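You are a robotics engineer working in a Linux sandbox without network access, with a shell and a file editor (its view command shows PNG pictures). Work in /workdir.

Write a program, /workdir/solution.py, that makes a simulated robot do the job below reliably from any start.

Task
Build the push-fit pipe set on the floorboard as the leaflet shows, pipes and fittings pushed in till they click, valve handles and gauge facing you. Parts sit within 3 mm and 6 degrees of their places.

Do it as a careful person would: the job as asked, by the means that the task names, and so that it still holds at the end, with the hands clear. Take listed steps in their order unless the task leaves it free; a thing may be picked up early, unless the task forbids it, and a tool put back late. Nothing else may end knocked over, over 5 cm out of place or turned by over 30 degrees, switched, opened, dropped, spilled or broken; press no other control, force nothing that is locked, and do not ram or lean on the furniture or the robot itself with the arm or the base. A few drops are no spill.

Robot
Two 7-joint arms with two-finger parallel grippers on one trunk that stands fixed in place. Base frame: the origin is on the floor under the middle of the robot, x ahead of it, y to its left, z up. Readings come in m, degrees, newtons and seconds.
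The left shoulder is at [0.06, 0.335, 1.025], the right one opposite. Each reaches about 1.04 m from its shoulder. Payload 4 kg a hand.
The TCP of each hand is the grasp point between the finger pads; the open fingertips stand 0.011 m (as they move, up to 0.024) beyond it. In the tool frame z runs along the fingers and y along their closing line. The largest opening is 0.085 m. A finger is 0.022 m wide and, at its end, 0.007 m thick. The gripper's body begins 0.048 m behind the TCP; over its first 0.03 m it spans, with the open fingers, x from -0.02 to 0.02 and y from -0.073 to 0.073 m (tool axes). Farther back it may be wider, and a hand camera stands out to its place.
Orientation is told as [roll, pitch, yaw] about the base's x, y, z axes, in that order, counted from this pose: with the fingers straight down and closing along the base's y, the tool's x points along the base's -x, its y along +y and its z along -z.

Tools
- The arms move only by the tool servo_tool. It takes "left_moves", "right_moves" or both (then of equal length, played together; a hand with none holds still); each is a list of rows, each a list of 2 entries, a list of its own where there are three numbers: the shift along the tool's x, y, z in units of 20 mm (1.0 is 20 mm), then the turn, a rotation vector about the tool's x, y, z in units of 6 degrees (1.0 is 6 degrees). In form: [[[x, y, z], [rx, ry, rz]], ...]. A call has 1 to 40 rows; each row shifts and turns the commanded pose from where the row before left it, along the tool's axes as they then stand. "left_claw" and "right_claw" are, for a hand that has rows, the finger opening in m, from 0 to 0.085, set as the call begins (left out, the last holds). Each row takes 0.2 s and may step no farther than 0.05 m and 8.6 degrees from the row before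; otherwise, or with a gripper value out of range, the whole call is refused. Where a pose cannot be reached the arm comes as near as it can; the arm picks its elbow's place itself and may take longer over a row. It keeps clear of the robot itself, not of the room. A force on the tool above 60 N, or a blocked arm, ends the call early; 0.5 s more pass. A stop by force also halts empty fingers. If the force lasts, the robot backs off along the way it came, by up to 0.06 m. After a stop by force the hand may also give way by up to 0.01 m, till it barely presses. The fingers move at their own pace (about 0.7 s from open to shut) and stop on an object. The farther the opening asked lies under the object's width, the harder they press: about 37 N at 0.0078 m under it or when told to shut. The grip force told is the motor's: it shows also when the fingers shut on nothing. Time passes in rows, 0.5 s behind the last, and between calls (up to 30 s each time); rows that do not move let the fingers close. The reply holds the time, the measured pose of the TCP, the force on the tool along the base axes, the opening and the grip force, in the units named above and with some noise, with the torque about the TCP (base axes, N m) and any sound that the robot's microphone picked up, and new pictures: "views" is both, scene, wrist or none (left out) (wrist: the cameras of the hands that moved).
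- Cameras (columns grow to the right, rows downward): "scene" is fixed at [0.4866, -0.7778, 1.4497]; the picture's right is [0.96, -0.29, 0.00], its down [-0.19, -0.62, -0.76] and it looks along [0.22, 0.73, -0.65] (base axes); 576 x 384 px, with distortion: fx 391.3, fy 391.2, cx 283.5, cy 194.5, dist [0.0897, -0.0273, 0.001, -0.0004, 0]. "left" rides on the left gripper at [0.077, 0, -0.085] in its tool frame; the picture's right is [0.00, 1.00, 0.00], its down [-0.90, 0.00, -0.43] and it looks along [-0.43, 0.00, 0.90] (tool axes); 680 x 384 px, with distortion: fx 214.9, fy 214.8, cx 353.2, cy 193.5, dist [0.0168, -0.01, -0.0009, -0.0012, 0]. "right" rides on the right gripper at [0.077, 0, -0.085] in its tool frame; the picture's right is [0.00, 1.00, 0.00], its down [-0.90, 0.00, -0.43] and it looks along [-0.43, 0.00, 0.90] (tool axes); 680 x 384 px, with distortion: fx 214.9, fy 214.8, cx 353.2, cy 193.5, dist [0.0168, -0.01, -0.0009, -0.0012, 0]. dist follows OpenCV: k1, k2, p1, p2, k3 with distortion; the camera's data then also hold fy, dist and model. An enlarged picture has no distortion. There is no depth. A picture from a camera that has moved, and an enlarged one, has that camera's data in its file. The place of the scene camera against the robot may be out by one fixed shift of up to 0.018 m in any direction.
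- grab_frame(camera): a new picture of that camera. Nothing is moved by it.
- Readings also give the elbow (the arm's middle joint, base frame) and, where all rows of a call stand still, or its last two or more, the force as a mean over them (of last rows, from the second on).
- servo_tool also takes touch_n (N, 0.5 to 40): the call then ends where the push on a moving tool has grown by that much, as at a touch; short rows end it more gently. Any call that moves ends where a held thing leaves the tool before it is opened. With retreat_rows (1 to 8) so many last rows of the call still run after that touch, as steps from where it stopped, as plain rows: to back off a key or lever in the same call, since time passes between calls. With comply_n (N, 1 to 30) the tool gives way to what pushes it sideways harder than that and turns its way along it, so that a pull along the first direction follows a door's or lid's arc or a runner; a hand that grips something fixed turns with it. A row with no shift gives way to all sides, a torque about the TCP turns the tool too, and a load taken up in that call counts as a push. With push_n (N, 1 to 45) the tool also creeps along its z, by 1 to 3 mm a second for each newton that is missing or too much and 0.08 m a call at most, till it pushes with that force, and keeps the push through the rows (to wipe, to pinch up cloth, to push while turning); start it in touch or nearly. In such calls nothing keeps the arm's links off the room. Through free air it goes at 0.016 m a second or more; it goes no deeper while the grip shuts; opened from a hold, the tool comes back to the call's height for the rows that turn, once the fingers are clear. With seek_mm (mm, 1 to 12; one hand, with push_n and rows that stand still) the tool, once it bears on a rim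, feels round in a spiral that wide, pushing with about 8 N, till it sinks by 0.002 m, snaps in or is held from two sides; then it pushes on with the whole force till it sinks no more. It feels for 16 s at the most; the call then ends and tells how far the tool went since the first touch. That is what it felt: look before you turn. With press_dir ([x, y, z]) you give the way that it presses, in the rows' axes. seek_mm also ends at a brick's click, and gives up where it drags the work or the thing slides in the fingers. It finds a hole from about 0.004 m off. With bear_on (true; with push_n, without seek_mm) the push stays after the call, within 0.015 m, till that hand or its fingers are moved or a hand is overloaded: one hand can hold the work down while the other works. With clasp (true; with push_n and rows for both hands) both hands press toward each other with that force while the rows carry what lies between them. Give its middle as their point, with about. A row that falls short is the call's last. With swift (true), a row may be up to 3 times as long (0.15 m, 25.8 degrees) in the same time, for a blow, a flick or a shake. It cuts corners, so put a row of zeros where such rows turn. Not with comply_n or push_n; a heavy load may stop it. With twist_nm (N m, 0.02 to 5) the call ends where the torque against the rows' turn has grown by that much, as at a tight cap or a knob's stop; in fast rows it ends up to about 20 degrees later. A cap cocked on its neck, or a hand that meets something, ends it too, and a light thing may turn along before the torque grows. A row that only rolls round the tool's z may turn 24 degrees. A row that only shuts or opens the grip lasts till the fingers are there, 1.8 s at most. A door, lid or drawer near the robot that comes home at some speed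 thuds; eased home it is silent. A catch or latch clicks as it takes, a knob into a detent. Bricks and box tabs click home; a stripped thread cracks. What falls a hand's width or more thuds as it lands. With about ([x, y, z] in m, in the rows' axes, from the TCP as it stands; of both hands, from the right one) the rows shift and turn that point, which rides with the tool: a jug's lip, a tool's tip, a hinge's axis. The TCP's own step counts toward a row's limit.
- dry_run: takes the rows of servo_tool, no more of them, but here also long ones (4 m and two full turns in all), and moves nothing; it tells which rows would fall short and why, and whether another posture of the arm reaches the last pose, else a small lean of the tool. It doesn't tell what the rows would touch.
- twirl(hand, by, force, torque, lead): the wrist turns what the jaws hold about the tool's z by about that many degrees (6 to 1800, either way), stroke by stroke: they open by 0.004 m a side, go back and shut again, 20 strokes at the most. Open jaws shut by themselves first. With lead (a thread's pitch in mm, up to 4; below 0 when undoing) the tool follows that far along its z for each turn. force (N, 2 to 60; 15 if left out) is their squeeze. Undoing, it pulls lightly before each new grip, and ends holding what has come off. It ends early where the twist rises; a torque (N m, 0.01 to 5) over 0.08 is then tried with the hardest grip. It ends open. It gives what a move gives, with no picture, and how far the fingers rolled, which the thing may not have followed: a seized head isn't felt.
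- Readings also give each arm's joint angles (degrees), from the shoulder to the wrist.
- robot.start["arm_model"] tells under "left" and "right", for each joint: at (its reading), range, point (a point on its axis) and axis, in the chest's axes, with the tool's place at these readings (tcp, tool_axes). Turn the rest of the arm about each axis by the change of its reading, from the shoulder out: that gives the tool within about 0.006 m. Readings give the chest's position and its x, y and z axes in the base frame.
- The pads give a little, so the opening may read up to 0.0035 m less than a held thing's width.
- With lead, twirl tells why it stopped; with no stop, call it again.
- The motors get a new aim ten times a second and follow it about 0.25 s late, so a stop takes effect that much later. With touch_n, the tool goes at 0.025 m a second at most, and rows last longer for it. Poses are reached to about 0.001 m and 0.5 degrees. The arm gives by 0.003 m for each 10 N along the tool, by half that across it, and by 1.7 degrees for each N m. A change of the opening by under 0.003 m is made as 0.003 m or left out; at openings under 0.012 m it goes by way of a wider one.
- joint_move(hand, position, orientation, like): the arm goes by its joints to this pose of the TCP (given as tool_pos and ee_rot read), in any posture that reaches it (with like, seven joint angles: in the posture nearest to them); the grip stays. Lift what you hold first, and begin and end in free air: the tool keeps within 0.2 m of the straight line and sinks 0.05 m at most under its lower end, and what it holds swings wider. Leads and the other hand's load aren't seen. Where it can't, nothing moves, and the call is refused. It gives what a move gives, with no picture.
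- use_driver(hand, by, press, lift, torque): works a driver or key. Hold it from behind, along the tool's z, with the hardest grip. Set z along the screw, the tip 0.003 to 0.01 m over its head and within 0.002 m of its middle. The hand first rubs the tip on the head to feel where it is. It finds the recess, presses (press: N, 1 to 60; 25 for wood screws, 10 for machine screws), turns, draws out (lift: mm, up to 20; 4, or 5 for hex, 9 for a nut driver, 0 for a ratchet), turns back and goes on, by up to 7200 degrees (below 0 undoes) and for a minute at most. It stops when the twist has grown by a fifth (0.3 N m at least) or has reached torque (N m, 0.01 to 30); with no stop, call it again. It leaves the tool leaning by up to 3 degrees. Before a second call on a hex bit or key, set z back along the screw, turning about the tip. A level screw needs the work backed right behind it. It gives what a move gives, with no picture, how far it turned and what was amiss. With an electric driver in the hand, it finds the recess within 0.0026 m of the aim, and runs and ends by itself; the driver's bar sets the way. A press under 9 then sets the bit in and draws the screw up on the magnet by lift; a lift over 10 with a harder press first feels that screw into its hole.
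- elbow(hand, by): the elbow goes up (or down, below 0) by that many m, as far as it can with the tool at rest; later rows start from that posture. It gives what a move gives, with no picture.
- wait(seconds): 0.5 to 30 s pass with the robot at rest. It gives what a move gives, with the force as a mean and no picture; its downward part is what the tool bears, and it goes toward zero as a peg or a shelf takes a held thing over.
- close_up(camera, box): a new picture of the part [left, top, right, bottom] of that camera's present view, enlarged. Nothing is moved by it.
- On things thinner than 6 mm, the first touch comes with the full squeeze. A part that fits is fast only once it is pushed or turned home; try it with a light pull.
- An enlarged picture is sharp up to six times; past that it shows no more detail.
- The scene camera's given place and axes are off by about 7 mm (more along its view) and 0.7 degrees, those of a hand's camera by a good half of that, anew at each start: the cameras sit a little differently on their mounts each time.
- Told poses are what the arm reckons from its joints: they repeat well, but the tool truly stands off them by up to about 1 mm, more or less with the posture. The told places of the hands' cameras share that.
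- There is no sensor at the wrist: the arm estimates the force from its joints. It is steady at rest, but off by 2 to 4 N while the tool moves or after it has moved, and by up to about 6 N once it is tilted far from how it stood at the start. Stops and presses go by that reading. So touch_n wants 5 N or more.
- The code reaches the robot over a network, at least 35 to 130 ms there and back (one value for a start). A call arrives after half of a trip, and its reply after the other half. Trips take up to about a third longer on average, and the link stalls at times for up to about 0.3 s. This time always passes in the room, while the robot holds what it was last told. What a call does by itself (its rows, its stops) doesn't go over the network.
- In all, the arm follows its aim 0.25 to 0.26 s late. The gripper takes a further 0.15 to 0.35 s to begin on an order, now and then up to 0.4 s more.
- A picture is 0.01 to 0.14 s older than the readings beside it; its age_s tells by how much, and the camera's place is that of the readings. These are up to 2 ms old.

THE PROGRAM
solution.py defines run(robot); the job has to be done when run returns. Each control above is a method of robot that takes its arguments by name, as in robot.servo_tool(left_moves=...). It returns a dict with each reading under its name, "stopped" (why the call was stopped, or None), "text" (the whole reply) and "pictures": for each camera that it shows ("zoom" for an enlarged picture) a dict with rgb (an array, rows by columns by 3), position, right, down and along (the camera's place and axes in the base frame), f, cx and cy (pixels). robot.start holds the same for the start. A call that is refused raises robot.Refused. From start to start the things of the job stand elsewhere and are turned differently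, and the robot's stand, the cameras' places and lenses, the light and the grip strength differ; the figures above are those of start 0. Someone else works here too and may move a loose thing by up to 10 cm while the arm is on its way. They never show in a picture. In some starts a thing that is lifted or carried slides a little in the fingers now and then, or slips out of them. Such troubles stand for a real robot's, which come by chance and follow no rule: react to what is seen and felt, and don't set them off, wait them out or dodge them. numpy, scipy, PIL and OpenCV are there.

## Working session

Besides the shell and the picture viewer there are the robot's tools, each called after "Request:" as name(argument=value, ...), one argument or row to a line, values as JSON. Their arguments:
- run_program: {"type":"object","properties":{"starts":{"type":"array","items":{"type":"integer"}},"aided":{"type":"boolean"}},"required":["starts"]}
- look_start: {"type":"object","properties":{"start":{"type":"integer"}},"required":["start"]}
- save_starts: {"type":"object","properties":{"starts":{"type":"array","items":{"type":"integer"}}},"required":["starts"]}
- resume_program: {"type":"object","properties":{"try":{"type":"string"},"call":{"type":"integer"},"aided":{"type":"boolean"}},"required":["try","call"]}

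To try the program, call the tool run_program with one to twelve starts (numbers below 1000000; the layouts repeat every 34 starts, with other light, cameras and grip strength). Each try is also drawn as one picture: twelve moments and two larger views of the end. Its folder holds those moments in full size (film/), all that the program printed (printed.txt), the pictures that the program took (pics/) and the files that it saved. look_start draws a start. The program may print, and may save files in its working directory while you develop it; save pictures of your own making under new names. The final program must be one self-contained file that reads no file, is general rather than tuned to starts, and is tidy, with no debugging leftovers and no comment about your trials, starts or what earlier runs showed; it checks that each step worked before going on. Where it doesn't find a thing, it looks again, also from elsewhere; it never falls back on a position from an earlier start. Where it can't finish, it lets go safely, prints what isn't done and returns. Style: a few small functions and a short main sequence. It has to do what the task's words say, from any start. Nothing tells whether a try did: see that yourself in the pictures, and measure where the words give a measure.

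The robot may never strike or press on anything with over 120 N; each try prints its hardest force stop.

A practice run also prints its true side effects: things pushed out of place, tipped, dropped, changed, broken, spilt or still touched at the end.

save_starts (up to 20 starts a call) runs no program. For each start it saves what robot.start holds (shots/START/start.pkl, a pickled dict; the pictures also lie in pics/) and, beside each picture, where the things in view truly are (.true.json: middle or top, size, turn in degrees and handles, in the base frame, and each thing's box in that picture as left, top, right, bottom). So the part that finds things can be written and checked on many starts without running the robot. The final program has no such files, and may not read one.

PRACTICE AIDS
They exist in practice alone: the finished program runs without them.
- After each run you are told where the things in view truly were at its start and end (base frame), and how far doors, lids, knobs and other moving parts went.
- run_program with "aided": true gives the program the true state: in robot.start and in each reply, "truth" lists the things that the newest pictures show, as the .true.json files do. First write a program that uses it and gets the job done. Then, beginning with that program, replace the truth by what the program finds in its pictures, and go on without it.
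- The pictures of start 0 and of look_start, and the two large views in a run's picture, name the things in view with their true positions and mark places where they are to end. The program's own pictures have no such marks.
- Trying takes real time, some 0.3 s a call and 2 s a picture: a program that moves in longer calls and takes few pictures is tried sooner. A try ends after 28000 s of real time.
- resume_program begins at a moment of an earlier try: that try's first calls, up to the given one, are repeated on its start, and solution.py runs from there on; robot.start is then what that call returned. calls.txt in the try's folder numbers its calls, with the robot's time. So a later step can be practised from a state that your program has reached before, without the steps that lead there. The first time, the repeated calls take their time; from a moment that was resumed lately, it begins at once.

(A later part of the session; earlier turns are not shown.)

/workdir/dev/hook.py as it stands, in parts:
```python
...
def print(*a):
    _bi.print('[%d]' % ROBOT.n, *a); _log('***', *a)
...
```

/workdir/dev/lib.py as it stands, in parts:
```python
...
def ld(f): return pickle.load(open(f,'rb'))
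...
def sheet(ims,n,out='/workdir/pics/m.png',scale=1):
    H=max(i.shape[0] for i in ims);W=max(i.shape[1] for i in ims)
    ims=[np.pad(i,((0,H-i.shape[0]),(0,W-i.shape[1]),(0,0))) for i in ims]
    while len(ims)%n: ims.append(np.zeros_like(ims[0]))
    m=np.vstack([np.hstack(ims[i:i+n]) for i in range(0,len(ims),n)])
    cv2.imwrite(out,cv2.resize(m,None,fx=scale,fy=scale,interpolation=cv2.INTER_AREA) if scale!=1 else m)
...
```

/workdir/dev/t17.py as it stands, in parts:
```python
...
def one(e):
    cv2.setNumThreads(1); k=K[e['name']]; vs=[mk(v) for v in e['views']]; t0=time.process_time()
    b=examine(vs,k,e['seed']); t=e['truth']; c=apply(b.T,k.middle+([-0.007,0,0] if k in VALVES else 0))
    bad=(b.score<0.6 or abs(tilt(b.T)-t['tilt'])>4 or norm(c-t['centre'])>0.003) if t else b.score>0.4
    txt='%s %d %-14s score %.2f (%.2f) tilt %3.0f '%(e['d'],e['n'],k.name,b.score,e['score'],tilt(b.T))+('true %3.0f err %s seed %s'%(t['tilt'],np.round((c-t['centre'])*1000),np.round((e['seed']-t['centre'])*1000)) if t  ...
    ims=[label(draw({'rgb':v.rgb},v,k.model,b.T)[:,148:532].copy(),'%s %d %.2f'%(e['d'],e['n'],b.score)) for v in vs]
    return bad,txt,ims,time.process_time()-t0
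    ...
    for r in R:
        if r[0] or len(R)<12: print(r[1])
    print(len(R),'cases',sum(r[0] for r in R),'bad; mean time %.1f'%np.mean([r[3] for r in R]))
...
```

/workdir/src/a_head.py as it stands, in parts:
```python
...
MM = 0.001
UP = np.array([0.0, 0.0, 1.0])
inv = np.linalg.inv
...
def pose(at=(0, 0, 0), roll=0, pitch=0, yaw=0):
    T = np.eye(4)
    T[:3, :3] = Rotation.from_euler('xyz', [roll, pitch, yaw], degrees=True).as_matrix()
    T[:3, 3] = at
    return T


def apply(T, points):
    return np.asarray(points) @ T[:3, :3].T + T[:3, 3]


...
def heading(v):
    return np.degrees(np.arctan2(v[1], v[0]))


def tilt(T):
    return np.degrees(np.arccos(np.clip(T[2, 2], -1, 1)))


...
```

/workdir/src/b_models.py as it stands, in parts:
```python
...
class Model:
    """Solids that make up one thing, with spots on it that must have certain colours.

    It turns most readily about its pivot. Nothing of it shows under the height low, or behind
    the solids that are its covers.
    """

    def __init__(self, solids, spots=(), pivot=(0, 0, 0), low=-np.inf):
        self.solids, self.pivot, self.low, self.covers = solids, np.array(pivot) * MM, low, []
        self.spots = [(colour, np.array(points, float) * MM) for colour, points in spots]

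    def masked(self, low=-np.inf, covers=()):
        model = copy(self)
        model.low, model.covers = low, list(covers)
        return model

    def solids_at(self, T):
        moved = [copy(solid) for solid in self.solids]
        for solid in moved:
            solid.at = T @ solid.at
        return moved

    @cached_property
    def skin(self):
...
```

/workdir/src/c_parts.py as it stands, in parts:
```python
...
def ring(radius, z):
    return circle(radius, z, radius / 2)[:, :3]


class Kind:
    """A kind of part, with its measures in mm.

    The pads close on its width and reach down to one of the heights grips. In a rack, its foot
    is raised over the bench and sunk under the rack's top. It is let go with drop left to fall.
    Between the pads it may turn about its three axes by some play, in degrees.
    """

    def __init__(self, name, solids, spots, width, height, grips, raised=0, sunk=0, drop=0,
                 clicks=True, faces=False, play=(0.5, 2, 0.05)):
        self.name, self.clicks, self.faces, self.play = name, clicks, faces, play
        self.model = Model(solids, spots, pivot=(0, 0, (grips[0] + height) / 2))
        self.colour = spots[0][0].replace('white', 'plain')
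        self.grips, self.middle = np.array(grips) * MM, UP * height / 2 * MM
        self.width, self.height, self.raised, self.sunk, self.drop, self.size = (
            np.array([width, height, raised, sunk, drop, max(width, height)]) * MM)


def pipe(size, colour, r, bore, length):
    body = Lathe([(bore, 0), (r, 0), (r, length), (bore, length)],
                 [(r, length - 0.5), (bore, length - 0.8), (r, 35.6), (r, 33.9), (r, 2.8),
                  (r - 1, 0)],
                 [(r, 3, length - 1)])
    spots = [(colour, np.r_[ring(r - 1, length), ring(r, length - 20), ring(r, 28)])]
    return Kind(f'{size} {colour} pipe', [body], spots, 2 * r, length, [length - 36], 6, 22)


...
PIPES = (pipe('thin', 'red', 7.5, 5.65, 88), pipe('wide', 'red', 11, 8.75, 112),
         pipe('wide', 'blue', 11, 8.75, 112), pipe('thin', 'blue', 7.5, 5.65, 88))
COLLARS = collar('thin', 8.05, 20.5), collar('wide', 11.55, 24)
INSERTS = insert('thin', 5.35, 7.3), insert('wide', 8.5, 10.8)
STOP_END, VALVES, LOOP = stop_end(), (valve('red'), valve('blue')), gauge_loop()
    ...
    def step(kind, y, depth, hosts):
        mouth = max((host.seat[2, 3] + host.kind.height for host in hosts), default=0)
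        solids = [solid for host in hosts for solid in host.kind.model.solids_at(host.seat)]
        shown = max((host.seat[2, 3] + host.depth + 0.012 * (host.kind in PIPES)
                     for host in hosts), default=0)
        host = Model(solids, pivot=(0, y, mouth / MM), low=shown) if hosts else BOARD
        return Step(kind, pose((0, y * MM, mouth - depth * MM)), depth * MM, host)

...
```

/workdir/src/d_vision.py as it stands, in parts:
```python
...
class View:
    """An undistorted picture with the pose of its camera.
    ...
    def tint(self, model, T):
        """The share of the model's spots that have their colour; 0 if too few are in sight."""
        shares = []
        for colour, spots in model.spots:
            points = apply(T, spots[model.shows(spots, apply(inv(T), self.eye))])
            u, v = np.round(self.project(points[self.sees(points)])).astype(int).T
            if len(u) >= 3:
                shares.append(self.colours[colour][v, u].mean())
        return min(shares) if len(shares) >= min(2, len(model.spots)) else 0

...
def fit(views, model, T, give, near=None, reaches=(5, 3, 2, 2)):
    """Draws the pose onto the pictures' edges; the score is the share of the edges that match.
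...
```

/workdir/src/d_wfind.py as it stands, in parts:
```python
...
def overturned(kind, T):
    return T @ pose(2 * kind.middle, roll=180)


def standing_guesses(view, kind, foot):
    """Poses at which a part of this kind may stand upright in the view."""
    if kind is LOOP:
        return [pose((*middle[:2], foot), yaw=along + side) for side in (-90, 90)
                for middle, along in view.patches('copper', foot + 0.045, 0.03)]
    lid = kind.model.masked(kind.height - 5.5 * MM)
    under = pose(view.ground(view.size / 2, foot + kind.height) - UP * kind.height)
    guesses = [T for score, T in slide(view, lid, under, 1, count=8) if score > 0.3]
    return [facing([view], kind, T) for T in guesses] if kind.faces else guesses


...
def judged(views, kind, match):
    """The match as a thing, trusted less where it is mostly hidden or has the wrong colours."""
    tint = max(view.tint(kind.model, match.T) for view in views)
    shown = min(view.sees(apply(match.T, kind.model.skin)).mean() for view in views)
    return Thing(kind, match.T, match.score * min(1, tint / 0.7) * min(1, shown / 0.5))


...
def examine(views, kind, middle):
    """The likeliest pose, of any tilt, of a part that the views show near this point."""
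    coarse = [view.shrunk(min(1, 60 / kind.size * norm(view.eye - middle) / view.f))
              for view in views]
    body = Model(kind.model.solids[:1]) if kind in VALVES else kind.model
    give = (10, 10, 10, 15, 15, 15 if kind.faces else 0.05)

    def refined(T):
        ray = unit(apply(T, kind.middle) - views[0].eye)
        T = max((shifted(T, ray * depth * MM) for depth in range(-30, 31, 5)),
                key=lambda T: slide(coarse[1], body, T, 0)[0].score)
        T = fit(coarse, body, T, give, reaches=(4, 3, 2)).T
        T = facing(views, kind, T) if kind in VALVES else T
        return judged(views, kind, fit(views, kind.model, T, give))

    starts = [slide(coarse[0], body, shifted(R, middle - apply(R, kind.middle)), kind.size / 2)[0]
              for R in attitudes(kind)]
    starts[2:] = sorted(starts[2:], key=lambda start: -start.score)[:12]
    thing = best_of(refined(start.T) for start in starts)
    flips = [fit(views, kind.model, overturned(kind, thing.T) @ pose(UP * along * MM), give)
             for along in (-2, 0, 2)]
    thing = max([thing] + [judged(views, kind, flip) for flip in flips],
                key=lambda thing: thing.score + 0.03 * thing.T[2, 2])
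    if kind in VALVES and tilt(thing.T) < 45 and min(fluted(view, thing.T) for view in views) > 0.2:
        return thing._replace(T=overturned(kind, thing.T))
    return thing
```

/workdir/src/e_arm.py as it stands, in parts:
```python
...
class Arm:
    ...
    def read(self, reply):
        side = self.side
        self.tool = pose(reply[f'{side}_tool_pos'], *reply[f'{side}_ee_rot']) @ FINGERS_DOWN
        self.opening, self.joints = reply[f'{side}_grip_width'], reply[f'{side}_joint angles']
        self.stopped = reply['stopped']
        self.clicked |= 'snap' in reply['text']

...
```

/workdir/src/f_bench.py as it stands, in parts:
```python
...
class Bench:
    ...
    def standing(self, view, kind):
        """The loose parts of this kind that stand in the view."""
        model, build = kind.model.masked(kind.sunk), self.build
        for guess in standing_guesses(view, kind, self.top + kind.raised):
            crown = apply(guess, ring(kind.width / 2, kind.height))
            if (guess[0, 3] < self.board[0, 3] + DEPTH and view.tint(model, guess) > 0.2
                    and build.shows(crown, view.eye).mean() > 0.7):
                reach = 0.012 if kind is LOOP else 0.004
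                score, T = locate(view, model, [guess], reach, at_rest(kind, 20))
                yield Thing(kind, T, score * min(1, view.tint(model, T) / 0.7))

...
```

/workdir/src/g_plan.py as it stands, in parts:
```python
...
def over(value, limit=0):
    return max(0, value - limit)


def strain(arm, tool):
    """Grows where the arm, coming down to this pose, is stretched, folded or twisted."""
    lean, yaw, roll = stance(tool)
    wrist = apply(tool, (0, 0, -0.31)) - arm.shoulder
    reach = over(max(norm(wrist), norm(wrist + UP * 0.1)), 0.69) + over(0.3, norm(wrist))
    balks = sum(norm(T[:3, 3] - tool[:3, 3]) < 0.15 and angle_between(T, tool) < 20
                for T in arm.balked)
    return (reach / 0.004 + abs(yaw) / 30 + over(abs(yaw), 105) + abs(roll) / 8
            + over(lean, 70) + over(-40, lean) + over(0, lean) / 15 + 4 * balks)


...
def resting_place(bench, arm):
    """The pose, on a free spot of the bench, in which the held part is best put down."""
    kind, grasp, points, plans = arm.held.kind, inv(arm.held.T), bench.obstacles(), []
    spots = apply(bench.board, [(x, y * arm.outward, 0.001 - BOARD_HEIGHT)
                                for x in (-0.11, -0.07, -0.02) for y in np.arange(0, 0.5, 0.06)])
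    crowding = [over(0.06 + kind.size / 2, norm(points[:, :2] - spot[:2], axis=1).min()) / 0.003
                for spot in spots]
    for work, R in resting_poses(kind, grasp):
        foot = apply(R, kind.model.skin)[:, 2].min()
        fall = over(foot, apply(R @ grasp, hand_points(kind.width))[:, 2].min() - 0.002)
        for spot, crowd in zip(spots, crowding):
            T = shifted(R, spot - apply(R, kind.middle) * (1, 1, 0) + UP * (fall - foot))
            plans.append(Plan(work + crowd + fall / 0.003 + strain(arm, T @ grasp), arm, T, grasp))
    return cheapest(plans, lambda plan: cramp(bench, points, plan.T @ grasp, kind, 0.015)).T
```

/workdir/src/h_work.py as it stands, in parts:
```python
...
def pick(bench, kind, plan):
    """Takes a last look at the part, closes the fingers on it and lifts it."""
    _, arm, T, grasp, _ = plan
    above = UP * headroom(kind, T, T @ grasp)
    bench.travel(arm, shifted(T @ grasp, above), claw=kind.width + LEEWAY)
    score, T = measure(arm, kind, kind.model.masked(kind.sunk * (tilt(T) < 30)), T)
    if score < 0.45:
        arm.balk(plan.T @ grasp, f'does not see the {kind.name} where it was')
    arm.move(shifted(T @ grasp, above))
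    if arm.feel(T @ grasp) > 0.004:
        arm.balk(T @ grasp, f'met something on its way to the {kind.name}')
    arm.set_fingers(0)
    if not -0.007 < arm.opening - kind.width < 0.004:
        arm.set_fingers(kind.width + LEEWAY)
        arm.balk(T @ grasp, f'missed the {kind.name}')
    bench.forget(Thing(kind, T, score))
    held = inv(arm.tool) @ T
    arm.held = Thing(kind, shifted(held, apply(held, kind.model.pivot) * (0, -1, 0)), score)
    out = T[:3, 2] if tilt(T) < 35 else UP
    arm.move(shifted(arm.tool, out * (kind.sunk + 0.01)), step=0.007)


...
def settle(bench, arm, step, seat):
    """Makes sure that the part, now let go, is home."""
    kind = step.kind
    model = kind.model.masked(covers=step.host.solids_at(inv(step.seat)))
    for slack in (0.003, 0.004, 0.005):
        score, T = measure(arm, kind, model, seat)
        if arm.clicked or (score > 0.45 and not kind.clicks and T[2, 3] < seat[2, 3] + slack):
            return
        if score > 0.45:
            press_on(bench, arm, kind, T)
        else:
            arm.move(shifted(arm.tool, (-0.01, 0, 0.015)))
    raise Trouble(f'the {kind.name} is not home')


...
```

```bash
cd /workdir && grep -h "RESCUE" runs/024_start*/log.txt | cut -c1-120 | awk '{print}' | head -80; grep -n "FAILED" runs/024_start*/log.txt; ls runs/024_start36 runs/024_start36/film | head -40
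```

```text
 120 thin blue pipe at [690. 314. 747.] score 0.76 tilt 89: left RESCUE cost 21.6 l-19 y-27 r0
 144 thin blue pipe at [634. 450. 785.] score 0.54 tilt 180: left RESCUE cost 22.6 l70 y-79 r-0
 164 thin blue pipe at [634. 449. 747.] score 0.90 tilt 90: left RESCUE cost 12.3 l70 y1 r0
 375 thin insert at [680. 342. 747.] score 0.78 tilt 85: left RESCUE cost 14.0 l-15 y75 r0
 483 red valve at [ 736. -270.  758.] score 0.83 tilt 90: right RESCUE cost 32.7 l-10 y50 r14
 507 red valve at [ 638. -408.  776.] score 0.68 tilt 0: right RESCUE cost 14.8 l20 y55 r0
 314 thin insert at [ 627. -107.  747.] score 0.76 tilt 87: right RESCUE cost 36.0 l63 y25 r0 (4s)
 337 thin insert at [ 594. -510.  748.] score 0.74 tilt 85: right RESCUE cost 15.2 l-15 y-89 r0
 422 stop end at [ 552. -261.  755.] score 0.76 tilt 90: right RESCUE cost 10.3 l-20 y-16 r0
 485 red valve at [ 799. -249.  758.] score 0.83 tilt 90: right RESCUE cost 38.4 l20 y6 r0 (3s)
 508 red valve at [ 560. -331.  758.] score 0.82 tilt 90: right RESCUE cost 16.4 l70 y89 r-1
 227 thin collar at [ 638. -242.  746.] score 0.76 tilt 177: right RESCUE cost 24.6 l-39 y-96 r-3 (8s)
 237 thin collar at [ 638. -242.  746.] score 0.83 tilt 180: right RESCUE cost 28.0 l70 y-24 r0 (12s)
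 350 wide insert at [778. 186. 750.] score 0.77 tilt 84: left RESCUE cost 65.0 l26 y8 r-15 (6s)
 397 wide insert at [778. 186. 749.] score 0.76 tilt 84: left RESCUE cost 63.9 l26 y8 r-15 (5s)
 413 wide insert at [778. 187. 750.] score 0.77 tilt 84: left RESCUE cost 68.5 l16 y6 r0 (7s)
 425 wide insert at [778. 187. 749.] score 0.73 tilt 85: left RESCUE cost 72.6 l25 y7 r-15 (6s)
 437 wide insert at [778. 186. 750.] score 0.76 tilt 84: left RESCUE cost 69.6 l46 y5 r15 (5s)
 454 wide insert at [778. 187. 748.] score 0.73 tilt 84: left RESCUE cost 77.0 l-4 y5 r15 (7s)
 461 wide insert at [778. 186. 750.] score 0.76 tilt 85: left RESCUE cost 74.2 l46 y5 r15 (7s)
 474 wide insert at [778. 186. 749.] score 0.72 tilt 86: left RESCUE cost 76.4 l25 y7 r-15 (8s)
 490 wide insert at [778. 186. 750.] score 0.78 tilt 84: left RESCUE cost 74.4 l-4 y5 r15 (8s)
 506 wide insert at [779. 187. 748.] score 0.76 tilt 84: left RESCUE cost 81.9 l16 y6 r-0 (7s)
 522 wide insert at [778. 186. 750.] score 0.74 tilt 84: left RESCUE cost 77.0 l46 y5 r15 (6s)
 539 wide insert at [778. 186. 751.] score 0.77 tilt 84: left RESCUE cost 76.7 l-4 y8 r-15 (6s)
 550 wide insert at [778. 186. 749.] score 0.72 tilt 85: right RESCUE cost 81.4 l25 y7 r-15 (6s)
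 559 wide insert at [778. 186. 750.] score 0.73 tilt 83: left RESCUE cost 79.9 l17 y4 r15 (6s)
 575 wide insert at [778. 187. 750.] score 0.77 tilt 84: left RESCUE cost 81.1 l46 y5 r15 (6s)
 205 wide collar at [655. 390. 745.] score 0.86 tilt 180: left RESCUE cost 29.5 l70 y38 r0 (7s)
 437 stop end at [ 550. -462.  754.] score 0.76 tilt 90: right RESCUE cost 13.8 l-20 y-90 r0
 500 red valve at [ 681. -284.  757.] score 0.82 tilt 90: right RESCUE cost 14.4 l60 y6 r1
 430 blue valve at [ 825. -169.  757.] score 0.78 tilt 90: right RESCUE cost 33.3 l30 y2 r-1
 453 blue valve at [ 596. -330.  757.] score 0.80 tilt 90: right RESCUE cost 17.4 l70 y90 r1
 107 thin red pipe at [648. 218. 764.] score 0.67 tilt 90: left RESCUE cost 25.3 l10 y-53 r0
 129 thin red pipe at [596. 446. 748.] score 0.68 tilt 90: left RESCUE cost 13.3 l70 y-1 r-0
 732 stop end at [ 522. -254.  756.] score 0.79 tilt 90: right RESCUE cost 11.7 l-20 y62 r-0
 793 red valve at [ 784. -363.  780.] score 0.79 tilt 36: right RESCUE cost 9.3 l14 y-4 r0
 861 blue valve at [ 830. -102.  760.] score 0.83 tilt 90: right RESCUE cost 33.9 l30 y9 r-1
 885 blue valve at [ 592. -330.  758.] score 0.83 tilt 90: right RESCUE cost 17.1 l60 y-90 r1
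runs/024_start35/log.txt:270: 750 *** FAILED the red valve could not be fitted
runs/024_start37/log.txt:228: 580 *** FAILED the wide insert could not be fitted
runs/024_start40/log.txt:215: 624 *** FAILED the wide insert could not be fitted
runs/024_start36:
calls.txt
film
film.png
log.txt
pics
printed.txt
rec.pk
solution.py

runs/024_start36/film:
00_0s.png
01_48s.png
02_81s.png
03_120s.png
04_169s.png
05_241s.png
06_307s.png
07_425s.png
08_587s.png
09_768s.png
10_855s.png
11_970s.png
```

```bash
cd /workdir && grep -h "press clicks" runs/02[34]*/log.txt | awk '{print $4}' | sort | uniq -c; grep -B6 -A8 "press clicks 0" runs/02[34]*/log.txt | cut -c1-150 | head -120; for d in runs/01[5-9]* runs/02[0-2]*; do echo -n "$d:$(grep -c snap $d/calls.txt 2>/dev/null) "; done
```

```text
      4 0
     69 1
runs/024_start35/log.txt- 537    inspect  0.63 d[-0.2  0.1  0.7] r[-0.  -0.5  0.1]
runs/024_start35/log.txt- 538    aim      0.98 d[ 0.2  0.4 -0. ] r[ 0. -0. -0.]
runs/024_start35/log.txt- 540    inspect  0.62 d[-0.1  0.  -0.1] r[0.3 0.2 0.1]
runs/024_start35/log.txt- 543    feel short 2.8 touch F[-1.5  0.1  3. ] foot[705.   13.9 855.4]
runs/024_start35/log.txt- 544    inspect  0.61 d[ 0.  -0.   0.1] r[-0.   0.  -0.1]
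runs/024_start35/log.txt- 546    inspect  0.61 d[-0.  0. -0.] r[-0.   0.3 -0. ]
runs/024_start35/log.txt: 550    press clicks 0 F[2.9 3.4 3.5] foot[704.7  12.8 840.4] 
runs/024_start35/log.txt- 551    fingers 48.3
runs/024_start35/log.txt- 553    settle   0.64 d[-1.5 -0.6  0.5] r[-0.  -0.   0.3]
runs/024_start35/log.txt- 555    feel short 9.8 touch F[-1.6  0.2  1.9] 
runs/024_start35/log.txt: 559    press clicks 0 F[0.  2.4 3.5]  
runs/024_start35/log.txt- 561    settle   0.64 d[ 0.6 -0.4 -1.3] r[0.  0.  0.9]
runs/024_start35/log.txt- 563    feel short 11.7 touch F[-0.9  1.2  4.6] 
runs/024_start35/log.txt: 567    press clicks 0 F[-1.4  1.   4.2]  
runs/024_start35/log.txt- 569    settle   0.59 d[-0.6 -0.9 -1.6] r[ 0.  -0.   0.8]
runs/024_start35/log.txt- 571    feel short 11.8 touch F[0.3 2.7 0.3] 
runs/024_start35/log.txt: 575    press clicks 0 F[1.9 2.8 4. ]  
runs/024_start35/log.txt- 576 *** the red valve is not home
runs/024_start35/log.txt- 585    examine  0.27 red valve seed [750.  46. 837.] at [713.  22. 826.] tilt 7 TRUE off [ 16.  10. -66.] tilt 180 yaw 91 (6
runs/024_start35/log.txt- 589    examine  0.00 red valve seed [790.  70. 788.] at [767. 104. 764.] tilt 9 TRUE off [  70.   92. -128.] tilt 180 yaw 91
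runs/024_start35/log.txt- 594    examine  0.00 red valve seed [754. -66. 746.] at [721. -79. 761.] tilt 7 TRUE off [  24.  -91. -131.] tilt 180 yaw 91
runs/024_start35/log.txt- 598    examine  0.18 red valve seed [730. -26. 823.] at [709.  -3. 784.] tilt 11 TRUE off [  12.  -15. -108.] tilt 180 yaw 9
runs/024_start35/log.txt- 603    examine  0.00 red valve seed [830.  94. 746.] at [810.  81. 715.] tilt 7 TRUE off [ 113.   69. -177.] tilt 180 yaw 91
runs/024_start35/log.txt- 624    examine  0.00 red valve seed [ 882. -318.  802.] at [ 896. -310.  780.] tilt 2 TRUE off [ 199. -322. -112.] tilt 180 
runs/024_start35/log.txt- 628    examine  0.00 red valve seed [ 574. -154.  823.] at [ 539. -140.  829.] tilt 2 TRUE off [-158. -152.  -63.] tilt 180 
runs/015_start1:0 runs/016_start2:0 runs/016_start7:0 runs/017_start0:0 runs/017_start1:0 runs/017_start12:0 runs/017_start15:0 runs/017_start3:0 runs/017_start4:0 runs/017_start6:0 runs/017_start8:0 runs/018_start4:0 runs/019_start4:0 runs/020_start0:0 runs/020_start4:0 runs/020_start7:0 runs/021_start0:0 runs/021_start1:0 runs/021_start10:0 runs/021_start16:0 runs/021_start2:0 runs/021_start3:0 runs/021_start5:0 runs/021_start6:0 runs/021_start8:0 runs/021_start9:0 runs/022_start34:0 runs/022_start35:0 runs/022_start36:0 runs/022_start37:0 runs/022_start38:0 runs/022_start39:0 
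```

```bash
cd /workdir && grep -h "examine" runs/024*/log.txt | grep "TRUE" | awk '{print $3, $4,$5, $0}' | sort -n | cut -c1-10,22-170 | head -50
```

```text
0.00 red v  examine  0.00 red valve seed [790.  70. 788.] at [767. 104. 764.] tilt 9 TRUE off [  70.   92. -128.] tilt 180 yaw 91 (5s)
0.00 red v  examine  0.00 red valve seed [754. -66. 746.] at [721. -79. 761.] tilt 7 TRUE off [  24.  -91. -131.] tilt 180 yaw 91 (5s)
0.00 red v  examine  0.00 red valve seed [830.  94. 746.] at [810.  81. 715.] tilt 7 TRUE off [ 113.   69. -177.] tilt 180 yaw 91 (6s)
0.00 red v  examine  0.00 red valve seed [ 882. -318.  802.] at [ 896. -310.  780.] tilt 2 TRUE off [ 199. -322. -112.] tilt 180 yaw 91 (5s)
0.00 red v  examine  0.00 red valve seed [ 574. -154.  823.] at [ 539. -140.  829.] tilt 2 TRUE off [-158. -152.  -63.] tilt 180 yaw 91 (5s)
0.00 red v  examine  0.00 red valve seed [578. -90. 746.] at [605. -66. 769.] tilt 7 TRUE off [ -92.  -78. -123.] tilt 180 yaw 91 (5s)
0.00 red v  examine  0.00 red valve seed [578. 214. 746.] at [606. 221. 720.] tilt 2 TRUE off [ -91.  209. -172.] tilt 180 yaw 91 (5s)
0.00 red v  examine  0.00 red valve seed [ 542. -190.  746.] at [ 506. -186.  714.] tilt 2 TRUE off [-191. -198. -178.] tilt 180 yaw 91 (5s)
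0.00 red v  examine  0.00 red valve seed [ 586. -134.  746.] at [ 602. -162.  769.] tilt 6 TRUE off [ -95. -174. -123.] tilt 180 yaw 91 (7s)
0.00 red v  examine  0.00 red valve seed [ 882. -314.  809.] at [ 931. -308.  782.] tilt 8 TRUE off [ 234. -320. -110.] tilt 180 yaw 91 (6s)
0.00 red v  examine  0.00 red valve seed [ 570. -178.  802.] at [ 535. -144.  827.] tilt 7 TRUE off [-162. -156.  -65.] tilt 180 yaw 91 (6s)
0.00 red v  examine  0.00 red valve seed [582. 210. 746.] at [607. 221. 718.] tilt 2 TRUE off [ -90.  209. -174.] tilt 180 yaw 91 (9s)
0.00 red v  examine  0.00 red valve seed [ 630. -374.  746.] at [ 596. -360.  709.] tilt 11 TRUE off [-101. -372. -183.] tilt 180 yaw 91 (5s)
0.00 red v  examine  0.00 red valve seed [802.  -2. 781.] at [805.  -8. 766.] tilt 6 TRUE off [ 108.  -20. -126.] tilt 180 yaw 91 (6s)
0.00 red v  examine  0.00 red valve seed [ 582. -126.  746.] at [ 606. -150.  721.] tilt 3 TRUE off [ -91. -162. -171.] tilt 180 yaw 91 (5s)
0.00 red v  examine  0.00 red valve seed [590. -78. 809.] at [ 632. -112.  794.] tilt 1 TRUE off [ -65. -124.  -98.] tilt 180 yaw 91 (6s)
0.00 red v  examine  0.00 red valve seed [ 758. -150.  746.] at [ 788. -177.  769.] tilt 5 TRUE off [  91. -189. -123.] tilt 180 yaw 91 (5s)
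0.00 red v  examine  0.00 red valve seed [734. -50. 802.] at [708. -73. 774.] tilt 7 TRUE off [  11.  -85. -118.] tilt 180 yaw 91 (5s)
0.00 red v  examine  0.00 red valve seed [750. -94. 746.] at [718. -66. 766.] tilt 14 TRUE off [  21.  -78. -126.] tilt 180 yaw 91 (5s)
0.00 red v  examine  0.00 red valve seed [ 578. -130.  746.] at [ 605. -153.  717.] tilt 2 TRUE off [ -92. -165. -175.] tilt 180 yaw 91 (5s)
0.00 red v  examine  0.00 red valve seed [ 874. -338.  795.] at [ 908. -313.  764.] tilt 4 TRUE off [ 211. -325. -128.] tilt 180 yaw 91 (5s)
0.00 red v  examine  0.00 red valve seed [578. 214. 746.] at [608. 219. 720.] tilt 5 TRUE off [ -89.  207. -172.] tilt 180 yaw 91 (5s)
0.00 stop  examine  0.00 stop end seed [ 624. -534.  830.] at [ 633. -538.  856.] tilt 5 TRUE off [ 112. -283.  102.] tilt 90 yaw -28
0.00 stop  examine  0.00 stop end seed [ 636. -378.  767.] at [ 654. -371.  756.] tilt 30 TRUE off [ 133. -116.    2.] tilt 90 yaw -28
0.00 stop  examine  0.00 stop end seed [ 600. -598.  760.] at [ 586. -618.  739.] tilt 3 TRUE off [  65. -363.  -15.] tilt 90 yaw -28
0.00 stop  examine  0.00 stop end seed [ 604. -570.  774.] at [ 618. -589.  745.] tilt 2 TRUE off [  97. -334.   -9.] tilt 90 yaw -28
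0.00 thin  examine  0.00 thin red pipe seed [666. 190. 767.] at [694. 195. 755.] tilt 7 TRUE off [ 45. -24.  -9.] tilt 90 yaw 37
0.00 thin  examine  0.00 thin red pipe seed [671.  90. 767.] at [695.  84. 752.] tilt 12 TRUE off [  46. -135.  -12.] tilt 90 yaw 37
0.00 thin  examine  0.00 thin red pipe seed [675.  34. 746.] at [676.  32. 750.] tilt 5 TRUE off [  27. -187.  -14.] tilt 90 yaw 37
0.00 wide     examine  0.00 wide insert seed [ 591. -202.  837.] at [ 587. -188.  855.] tilt 6 TRUE off [-118. -201.   -9.] tilt 0 yaw -88
0.00 wide     examine  0.00 wide insert seed [ 599. -214.  837.] at [ 592. -201.  848.] tilt 2 TRUE off [-113. -214.  -16.] tilt 0 yaw -88
0.00 wide     examine  0.00 wide insert seed [ 600. -522.  830.] at [ 605. -529.  846.] tilt 8 TRUE off [-100. -542.  -18.] tilt 0 yaw -88
0.02 stop  examine  0.02 stop end seed [ 599. -158.  760.] at [ 593. -146.  751.] tilt 11 TRUE off [ 72. 109.  -3.] tilt 90 yaw -28
0.02 wide     examine  0.02 wide insert seed [ 587. -178.  795.] at [ 575. -181.  819.] tilt 24 TRUE off [-130. -194.  -45.] tilt 0 yaw -88
0.07 wide     examine  0.07 wide insert seed [838. 214. 809.] at [849. 221. 770.] tilt 80 TRUE off [150.  21.   8.] tilt 58 yaw -138
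0.10 wide     examine  0.10 wide insert seed [ 527. -242.  837.] at [ 521. -236.  816.] tilt 90 TRUE off [-184. -249.  -48.] tilt 0 yaw -88
0.10 wide     examine  0.10 wide insert seed [ 679. -178.  795.] at [ 677. -188.  785.] tilt 178 TRUE off [ -28. -201.  -79.] tilt 0 yaw -88
0.12 wide     examine  0.12 wide insert seed [ 556. -606.  753.] at [ 560. -618.  728.] tilt 88 TRUE off [-145. -631. -136.] tilt 0 yaw -88
0.15 wide     examine  0.15 wide insert seed [850. 222. 795.] at [865. 233. 778.] tilt 5 TRUE off [166.  33.  16.] tilt 58 yaw -138
0.18 red v  examine  0.18 red valve seed [730. -26. 823.] at [709.  -3. 784.] tilt 11 TRUE off [  12.  -15. -108.] tilt 180 yaw 91 (5s)
0.21 red v  examine  0.21 red valve seed [754.   2. 837.] at [722.  38. 867.] tilt 30 TRUE off [ 25.  26. -25.] tilt 180 yaw 91 (6s)
0.25 wide     examine  0.25 wide insert seed [ 636. -370.  781.] at [ 651. -377.  796.] tilt 10 TRUE off [ -54. -390.  -68.] tilt 0 yaw -88
0.26 wide     examine  0.26 wide insert seed [830. 190. 816.] at [847. 193. 785.] tilt 65 TRUE off [148.  -7.  23.] tilt 58 yaw -138 (3s)
0.27 red v  examine  0.27 red valve seed [750.  46. 837.] at [713.  22. 826.] tilt 7 TRUE off [ 16.  10. -66.] tilt 180 yaw 91 (6s)
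0.28 thin  examine  0.28 thin red pipe seed [610. 190. 837.] at [629. 231. 851.] tilt 150 TRUE off [-20.  12.  87.] tilt 90 yaw 37
0.28 wide     examine  0.28 wide insert seed [ 679. -174.  788.] at [ 679. -161.  782.] tilt 93 TRUE off [ -26. -174.  -82.] tilt 0 yaw -88
0.32 wide     examine  0.32 wide insert seed [882. 234. 753.] at [879. 234. 753.] tilt 92 TRUE off [180.  34.  -9.] tilt 58 yaw -138 (3s)
0.32 wide     examine  0.32 wide insert seed [882. 234. 753.] at [879. 234. 754.] tilt 93 TRUE off [180.  34.  -8.] tilt 58 yaw -138
0.34 wide     examine  0.34 wide insert seed [882. 198. 753.] at [887. 192. 753.] tilt 35 TRUE off [188.  -8.  -9.] tilt 58 yaw -138
0.34 wide     examine  0.34 wide insert seed [830. 206. 816.] at [850. 208. 769.] tilt 70 TRUE off [151.   8.   7.] tilt 58 yaw -138
```

```bash
cd /workdir && cp -r src dev/src_v2a && python - <<'E'
import re
def sub(f,a,b,n=1):
    s=open(f).read(); assert s.count(a)>=1,(f,a); open(f,'w').write(s.replace(a,b) if n==0 else s.replace(a,b,n))
sub('src/b_models.py','''    It turns most readily about its pivot. Nothing of it shows under the height low, or behind
    the solids that are its covers.
    """

    def __init__(self, solids, spots=(), pivot=(0, 0, 0), low=-np.inf):
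        self.solids, self.pivot, self.low, self.covers = solids, np.array(pivot) * MM, low, []
        self.spots = [(colour, np.array(points, float) * MM) for colour, points in spots]

    def masked(self, low=-np.inf, covers=()):
        model = copy(self)
        model.low, model.covers = low, list(covers)
        return model
''','''    It needs some of these colours in sight, and turns most readily about its pivot. Nothing of
    it shows under the height low, or behind the solids that are its covers.
    """

    def __init__(self, solids, spots=(), needs=1, pivot=(0, 0, 0), low=-np.inf):
        self.solids, self.pivot, self.low, self.covers = solids, np.array(pivot) * MM, low, []
        self.spots = [(colour, np.array(points, float) * MM) for colour, points in spots]
        self.needs = needs

    def but(self, **changes):
        model = copy(self)
        vars(model).update(changes)
        return model
''')
sub('src/c_parts.py',"Model(solids, spots, pivot=(0, 0, (grips[0] + height) / 2))","Model(solids, spots, 1 + faces, pivot=(0, 0, (grips[0] + height) / 2))")
sub('src/c_parts.py',"[(bore, 0), (r, 0), (r, length), (bore, length)],","[(0, 0), (r, 0), (r, length), (bore, length), (bore, 3), (0, 3)],")
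sub('src/c_parts.py',"ring(r, length - 20), ring(r, 28)])]","ring(r, length - 20), ring(r, 28)]),\n             ('plain', np.r_[ring(r - 3, 0), ring(r, 1.5)])]")
sub('src/d_vision.py',"if len(shares) >= min(2, len(model.spots)) else 0","if len(shares) >= model.needs else 0")
sub('src/d_wfind.py',"kind.model.masked(kind.height - 5.5 * MM)","kind.model.but(low=kind.height - 5.5 * MM)")
sub('src/d_wfind.py',"""    body = Model(kind.model.solids[:1]) if kind in VALVES else kind.model
""","""    solids = kind.model.solids[:1] if kind in VALVES else kind.model.solids
    body = kind.model.but(solids=solids, spots=kind.model.spots[:1], needs=1)
""")
sub('src/d_wfind.py',"""    starts[2:] = sorted(starts[2:], key=lambda start: -start.score)[:12]
""","""    starts[2:] = sorted(starts[2:], key=lambda start:
                        -start.score * (0.5 + min(coarse[0].tint(body, start.T), 0.7)))[:12]
""")
sub('src/f_bench.py',"kind.model.masked(kind.sunk)","kind.model.but(low=kind.sunk)")
sub('src/h_work.py',"kind.model.masked(kind.sunk * (tilt(T) < 30))","kind.model.but(low=kind.sunk * (tilt(T) < 30))")
sub('src/h_work.py',"kind.model.masked(covers=step.host.solids_at(inv(step.seat)))","kind.model.but(covers=step.host.solids_at(inv(step.seat)))")
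E
grep -n masked src/*.py dev/t12.py dev/t10.py dev/replay.py; time python dev/t17.py dev/ex024.pk pipe,collar
```

```text
dev/t12.py:16:        T0=f['T0']; T0=pose(apply(T0,k.model.pivot)-k.model.pivot,yaw=heading(T0[:3,0])); m=measure(a,k,k.model.masked(k.sunk),T0)
dev/t12.py:19:        m=measure(a,k,k.model.masked(covers=st.host.solids_at(inv(st.seat))),T0)
024_start35 144 thin blue pipe score 0.54 (0.54) tilt 180 true 180 err [-0. -1.  1.] seed [  5.  -1. -17.]
024_start37 227 thin collar    score 0.57 (0.76) tilt 172 true 180 err [ 0. -0.  3.] seed [-8. -5. 50.]
024_start40 81 thin red pipe  score 0.11 (0.28) tilt  34 true  90 err [ -9.  -9. 100.] seed [-39. -29.  73.]
024_start40 150 thin red pipe  score 0.37 (0.80) tilt  15 true   0 err [  4. -12.   2.] seed [1. 0. 4.]
28 cases 4 bad; mean time 2.1
real	0m30.633s
user	0m59.411s
sys	0m0.310s
```

```bash
cd /workdir && cat > dev/sub.py <<'E'
def sub(f,a,b,n=1):
    f='/workdir/'+f; s=open(f).read(); assert s.count(a)>=1,(f,a); open(f,'w').write(s.replace(a,b) if n==0 else s.replace(a,b,n))
E
python - <<'E'
exec(open('dev/sub.py').read())
sub('src/c_parts.py',"ring(r, 28)]),\n             ('plain', np.r_[ring(r - 3, 0), ring(r, 1.5)])]","ring(r, 28)])]")
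sub('src/c_parts.py',"    return Kind(f'{size} {colour} pipe', [body], spots, 2 * r, length, [length - 36], 6, 22)",
"    return Kind(f'{size} {colour} pipe', [body], spots, 2 * r, length, [length - 36], 6, 22,\n                marks=[('plain', np.r_[ring(r - 3, 0), ring(r, 1.5)])])")
sub('src/c_parts.py',"clicks=True, faces=False, play=(0.5, 2, 0.05)):","clicks=True, faces=False, play=(0.5, 2, 0.05), marks=()):")
sub('src/c_parts.py',"        self.colour = spots","        self.marked = Model(solids, marks)\n        self.colour = spots")
sub('src/c_parts.py',"by some play, in degrees.\n","by some play, in degrees. Its marks\n    are spots that tell its two ends apart.\n")
sub('src/d_wfind.py',"""    thing = max([thing] + [judged(views, kind, flip) for flip in flips],
                key=lambda thing: thing.score + 0.03 * thing.T[2, 2])
""","""    thing = max([thing] + [judged(views, kind, flip) for flip in flips], key=lambda thing:
                thing.score + 0.03 * thing.T[2, 2] + 0.2 * views[0].tint(kind.marked, thing.T))
""")
sub('dev/t12.py',"k.model.masked(k.sunk)","k.model.but(low=k.sunk)")
sub('dev/t12.py',"k.model.masked(covers","k.model.but(covers")
sub('dev/t17.py',"'%s %d %-14s score %.2f (%.2f) tilt %3.0f '%(e['d'],e['n'],k.name,b.score,e['score'],tilt(b.T))","'%s %d %-14s score %.2f (%.2f) tilt %3.0f head %4.0f mark %.2f %.2f '%(e['d'],e['n'],k.name,b.score,e['score'],tilt(b.T),heading(b.T[:3,2]),vs[0].tint(k.marked,b.T),vs[0].tint(k.marked,overturned(k,b.T)))")
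sub('dev/t17.py',"if r[0] or len(R)<12:","if r[0] or len(R)<24:")
E
time python dev/t17.py dev/ex024.pk pipe
```

```text
024_start35 120 thin blue pipe score 0.76 (0.76) tilt  89 head  -27 mark 0.00 0.12 true  90 err [-2.  1. -1.] seed [11. -7. -2.]
024_start35 144 thin blue pipe score 0.54 (0.54) tilt 180 head   11 mark 0.73 1.00 true 180 err [-0. -1.  1.] seed [  5.  -1. -17.]
024_start35 164 thin blue pipe score 0.90 (0.90) tilt  90 head -179 mark 0.71 0.17 true  90 err [ 0. -1. -0.] seed [17.  0. -1.]
024_start35 185 thin blue pipe score 0.89 (0.89) tilt   0 head -132 mark 1.00 0.23 true   0 err [-0. -1. -0.] seed [ 1. -1. 11.]
024_start40 52 thin red pipe  score 0.62 (0.60) tilt   0 head -104 mark 0.00 0.00 true   0 err [-1.  0.  1.] seed [4. 1. 5.]
024_start40 69 thin red pipe  score 0.76 (0.35) tilt  91 head  127 mark 0.50 0.00 true  90 err [-1. -1. -1.] seed [-11.  19. -11.]
024_start40 73 thin red pipe  score 0.80 (0.00) tilt  90 head  127 mark 0.75 0.00 true  90 err [-1. -0. -1.] seed [ 17. -29.   3.]
024_start40 77 thin red pipe  score 0.00 (0.00) tilt 167 head -137 mark 0.71 0.00 no truth
024_start40 81 thin red pipe  score 0.33 (0.28) tilt  89 head  -53 mark 0.00 0.00 true  90 err [-9.  1. 42.] seed [-39. -29.  73.]
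024_start40 85 thin red pipe  score 0.00 (0.00) tilt   4 head  178 mark 0.00 0.00 no truth
024_start40 107 thin red pipe  score 0.67 (0.67) tilt  90 head  127 mark 0.62 0.00 true  90 err [-1. -1. -0.] seed [-11.  15.  -4.]
024_start40 129 thin red pipe  score 0.68 (0.68) tilt  90 head  179 mark 0.71 0.00 true  90 err [-0. -1.  0.] seed [14. -1.  5.]
024_start40 150 thin red pipe  score 0.80 (0.80) tilt   0 head  138 mark 0.00 0.00 true   0 err [-1. -1.  0.] seed [1. 0. 4.]
13 cases 2 bad; mean time 1.7
real	0m12.543s
user	0m23.154s
sys	0m0.151s
```

```bash
cd /workdir && python dev/t17.py dev/ex024.pk start35:120,start35:164,start35:144,start40:150 >/dev/null; python - <<'E'
exec(open('/workdir/dev/lib.py').read())
E=[e for e in ld('dev/ex024.pk') if (e['d'],e['n']) in (('024_start35',120),('024_start35',164),('024_start40',129))]
ims=[]
for e in E:
    for v in e['views']:
        ims.append(cv2.imdecode(v[0]['rgb'],1)[:,:,::-1][60:330,200:480])
sheet(ims,3,out='pics/m2.png',scale=1.8)
E
```

```text
(no output)
```

View /workdir/pics/m2.png

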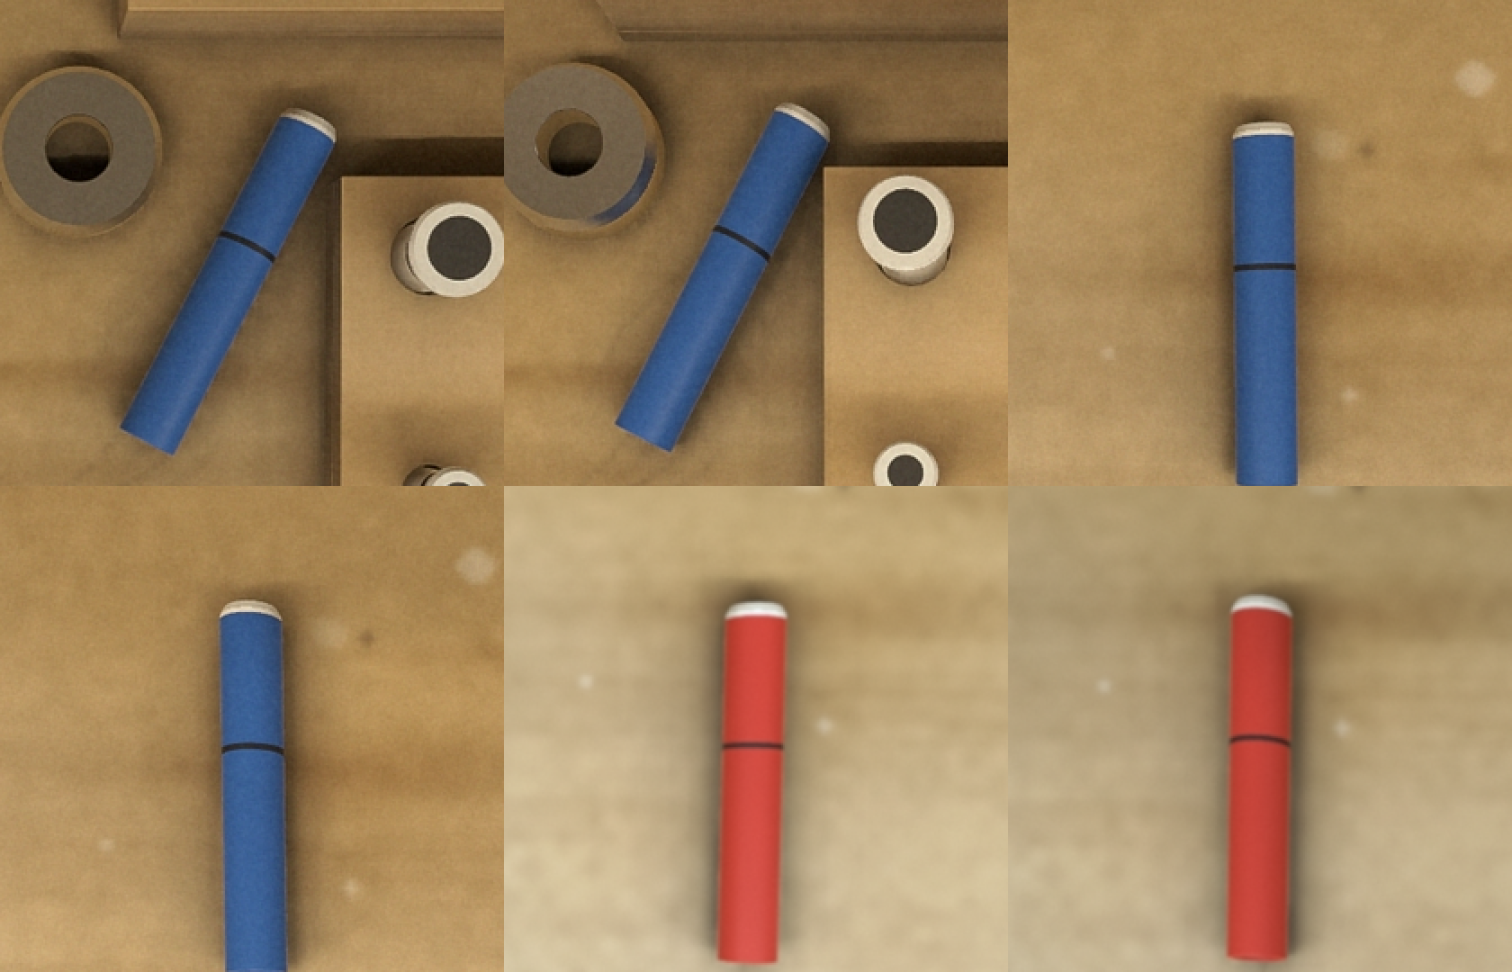

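```bash
cd /workdir && python - <<'E'
exec(open('/workdir/dev/lib.py').read())
K={k.name:k for k in (*PIPES,*COLLARS,*INSERTS,STOP_END,*VALVES,LOOP)}
def mk(v): return View({**v[0],'rgb':cv2.imdecode(v[0]['rgb'],1)},*v[1:])
ims=[]
for e in ld('dev/ex024.pk'):
    if (e['d'],e['n']) in (('024_start35',120),('024_start35',164),('024_start40',129),('024_start40',107),('024_start35',144)):
        k=K[e['name']]; vs=[mk(v) for v in e['views']]; b=examine(vs,k,e['seed']); give=(10,10,10,15,15,0.05)
        dark=Model(k.model.solids,[('dark',ring(k.width/2/MM,34.75))])
        print(e['d'],e['n'],'%.2f'%b.score,[round(v.tint(dark,b.T),2) for v in vs])
        for a in (-4,-3,-2,0,2,3,4):
            m=fit(vs,k.model,overturned(k,b.T)@pose(UP*a*MM),give); print('  ',a,'%.2f %.2f'%(m.score,judged(vs,k,m).score),np.round((apply(m.T,k.middle)-e['truth']['centre'])*1000,1),[round(v.tint(dark,m.T),2) for v in vs])
E
```

```text
024_start35 120 0.76 [np.float64(0.38), np.float64(0.43)]
   -4 0.92 0.59 [ 0.1 -0.5 -0.9] [np.float64(1.0), np.float64(1.0)]
   -3 0.92 0.59 [ 0.1 -0.5 -0.9] [np.float64(1.0), np.float64(1.0)]
   -2 0.92 0.59 [ 0.1 -0.5 -0.9] [np.float64(1.0), np.float64(1.0)]
   0 0.92 0.63 [-0.  -0.5 -0.9] [np.float64(1.0), np.float64(1.0)]
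   2 0.73 0.50 [-1.7  0.4 -1. ] [np.float64(0.38), np.float64(0.43)]
   3 0.64 0.38 [-5.1  2.1 -1.1] [np.float64(0.75), np.float64(0.43)]
   4 0.63 0.39 [-6.4  2.8 -1.1] [np.float64(0.38), np.float64(0.57)]
024_start35 144 0.54 [np.float64(0.12), np.float64(0.5)]
   -4 0.66 0.26 [-0.1 -0.5 -1.7] [np.float64(0.0), np.float64(0.12)]
   -3 0.66 0.26 [-0.1 -0.5 -1.7] [np.float64(0.0), np.float64(0.12)]
   -2 0.66 0.26 [-0.1 -0.5 -1.7] [np.float64(0.0), np.float64(0.12)]
   0 0.66 0.26 [-0.1 -0.5 -1.7] [np.float64(0.0), np.float64(0.12)]
   2 0.66 0.26 [-0.1 -0.5 -1.7] [np.float64(0.0), np.float64(0.12)]
   3 0.66 0.26 [-0.1 -0.5 -1.7] [np.float64(0.0), np.float64(0.12)]
   4 0.66 0.26 [-0.1 -0.5 -1.7] [np.float64(0.0), np.float64(0.12)]
024_start35 164 0.90 [np.float64(1.0), np.float64(1.0)]
   -4 0.76 0.76 [-2.5 -1.  -0.3] [np.float64(0.29), np.float64(0.29)]
   -3 0.76 0.76 [-2.5 -1.  -0.3] [np.float64(0.29), np.float64(0.29)]
   -2 0.76 0.76 [-2.5 -1.  -0.3] [np.float64(0.29), np.float64(0.29)]
   0 0.75 0.56 [ 0.1 -0.9 -0.3] [np.float64(0.29), np.float64(0.29)]
   2 0.75 0.56 [ 0.1 -0.9 -0.3] [np.float64(0.29), np.float64(0.29)]
   3 0.66 0.52 [ 3.  -0.9 -0.4] [np.float64(0.29), np.float64(0.29)]
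   4 0.65 0.55 [ 3.  -0.9 -0.4] [np.float64(0.29), np.float64(0.29)]
024_start40 107 0.67 [np.float64(0.75), np.float64(1.0)]
   -4 0.71 0.66 [-2.1  1.6 -0.5] [np.float64(0.38), np.float64(0.29)]
   -3 0.71 0.66 [-2.1  1.6 -0.5] [np.float64(0.38), np.float64(0.29)]
   -2 0.71 0.66 [-2.1  1.6 -0.5] [np.float64(0.38), np.float64(0.29)]
   0 0.72 0.57 [-0.3 -0.8 -0.3] [np.float64(0.38), np.float64(0.43)]
   2 0.72 0.57 [-0.3 -0.8 -0.3] [np.float64(0.38), np.float64(0.43)]
   3 0.72 0.57 [-0.3 -0.8 -0.3] [np.float64(0.38), np.float64(0.43)]
   4 0.57 0.45 [ 2.5 -4.6 -0.3] [np.float64(0.38), np.float64(0.43)]
024_start40 129 0.68 [np.float64(0.86), np.float64(1.0)]
   -4 0.72 0.54 [-3.2 -0.9 -0.1] [np.float64(0.0), np.float64(0.43)]
   -3 0.72 0.54 [-3.2 -0.9 -0.1] [np.float64(0.0), np.float64(0.43)]
   -2 0.71 0.54 [-3.2 -0.9 -0.1] [np.float64(0.0), np.float64(0.43)]
   0 0.72 0.57 [-0.1 -1.  -0. ] [np.float64(0.14), np.float64(0.43)]
   2 0.72 0.57 [-0.1 -1.  -0. ] [np.float64(0.14), np.float64(0.43)]
   3 0.72 0.57 [-0.1 -1.  -0. ] [np.float64(0.14), np.float64(0.43)]
   4 0.61 0.56 [ 5.3 -1.   0. ] [np.float64(0.0), np.float64(0.43)]
```

```bash
cd /workdir && python - <<'E'
exec(open('dev/sub.py').read())
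sub('src/c_parts.py',"marks=[('plain', np.r_[ring(r - 3, 0), ring(r, 1.5)])])","marks=[('dark', ring(r, 34.75))])")
sub('src/d_wfind.py',"""    thing = max([thing] + [judged(views, kind, flip) for flip in flips], key=lambda thing:
                thing.score + 0.03 * thing.T[2, 2] + 0.2 * views[0].tint(kind.marked, thing.T))
""","""    thing = max([thing] + [judged(views, kind, flip) for flip in flips], key=lambda thing:
                thing.score + 0.03 * thing.T[2, 2]
                + 0.25 * sum(view.tint(kind.marked, thing.T) for view in views))
""")
# steeper limits
sub('src/g_plan.py',"+ over(lean, 70) + over(-40, lean) + over(0, lean) / 15","+ 5 * (over(lean, 70.5) + over(-40.5, lean)) + over(0, lean) / 15")
sub('src/g_plan.py',"fall / 0.003","fall / MM")
E
time python dev/t17.py dev/ex024.pk
```

```text
024_start35 144 thin blue pipe score 0.54 (0.54) tilt 180 head   11 mark 0.12 0.00 true 180 err [-0. -1.  1.] seed [  5.  -1. -17.]
024_start35 598 red valve      score 0.18 (0.18) tilt  11 head  120 mark 0.00 0.00 true 180 err [  10.   -9. -109.] seed [ 33. -38. -69.]
024_start35 715 red valve      score 0.10 (0.21) tilt  27 head  129 mark 0.00 0.00 true 180 err [ 18.  -5. -83.] seed [ 57. -10. -55.]
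024_start37 227 thin collar    score 0.57 (0.76) tilt 172 head   16 mark 0.00 0.00 true 180 err [ 0. -0.  3.] seed [-8. -5. 50.]
024_start37 559 wide insert    score 0.37 (0.73) tilt  23 head -162 mark 0.00 0.00 true  84 err [  0.  -0. -13.] seed [-9. -2. 12.]
024_start39 513 gauge loop     score 0.79 (0.79) tilt   0 head -158 mark 0.00 0.00 no truth
024_start40 81 thin red pipe  score 0.33 (0.28) tilt  89 head  -53 mark 0.38 0.62 true  90 err [-9.  1. 42.] seed [-39. -29.  73.]
024_start40 478 wide insert    score 0.48 (0.48) tilt  72 head    2 mark 0.00 0.00 no truth
024_start40 534 wide insert    score 0.41 (0.41) tilt  72 head    1 mark 0.00 0.00 no truth
137 cases 9 bad; mean time 3.2
real	3m43.520s
user	7m17.608s
sys	0m2.083s
```

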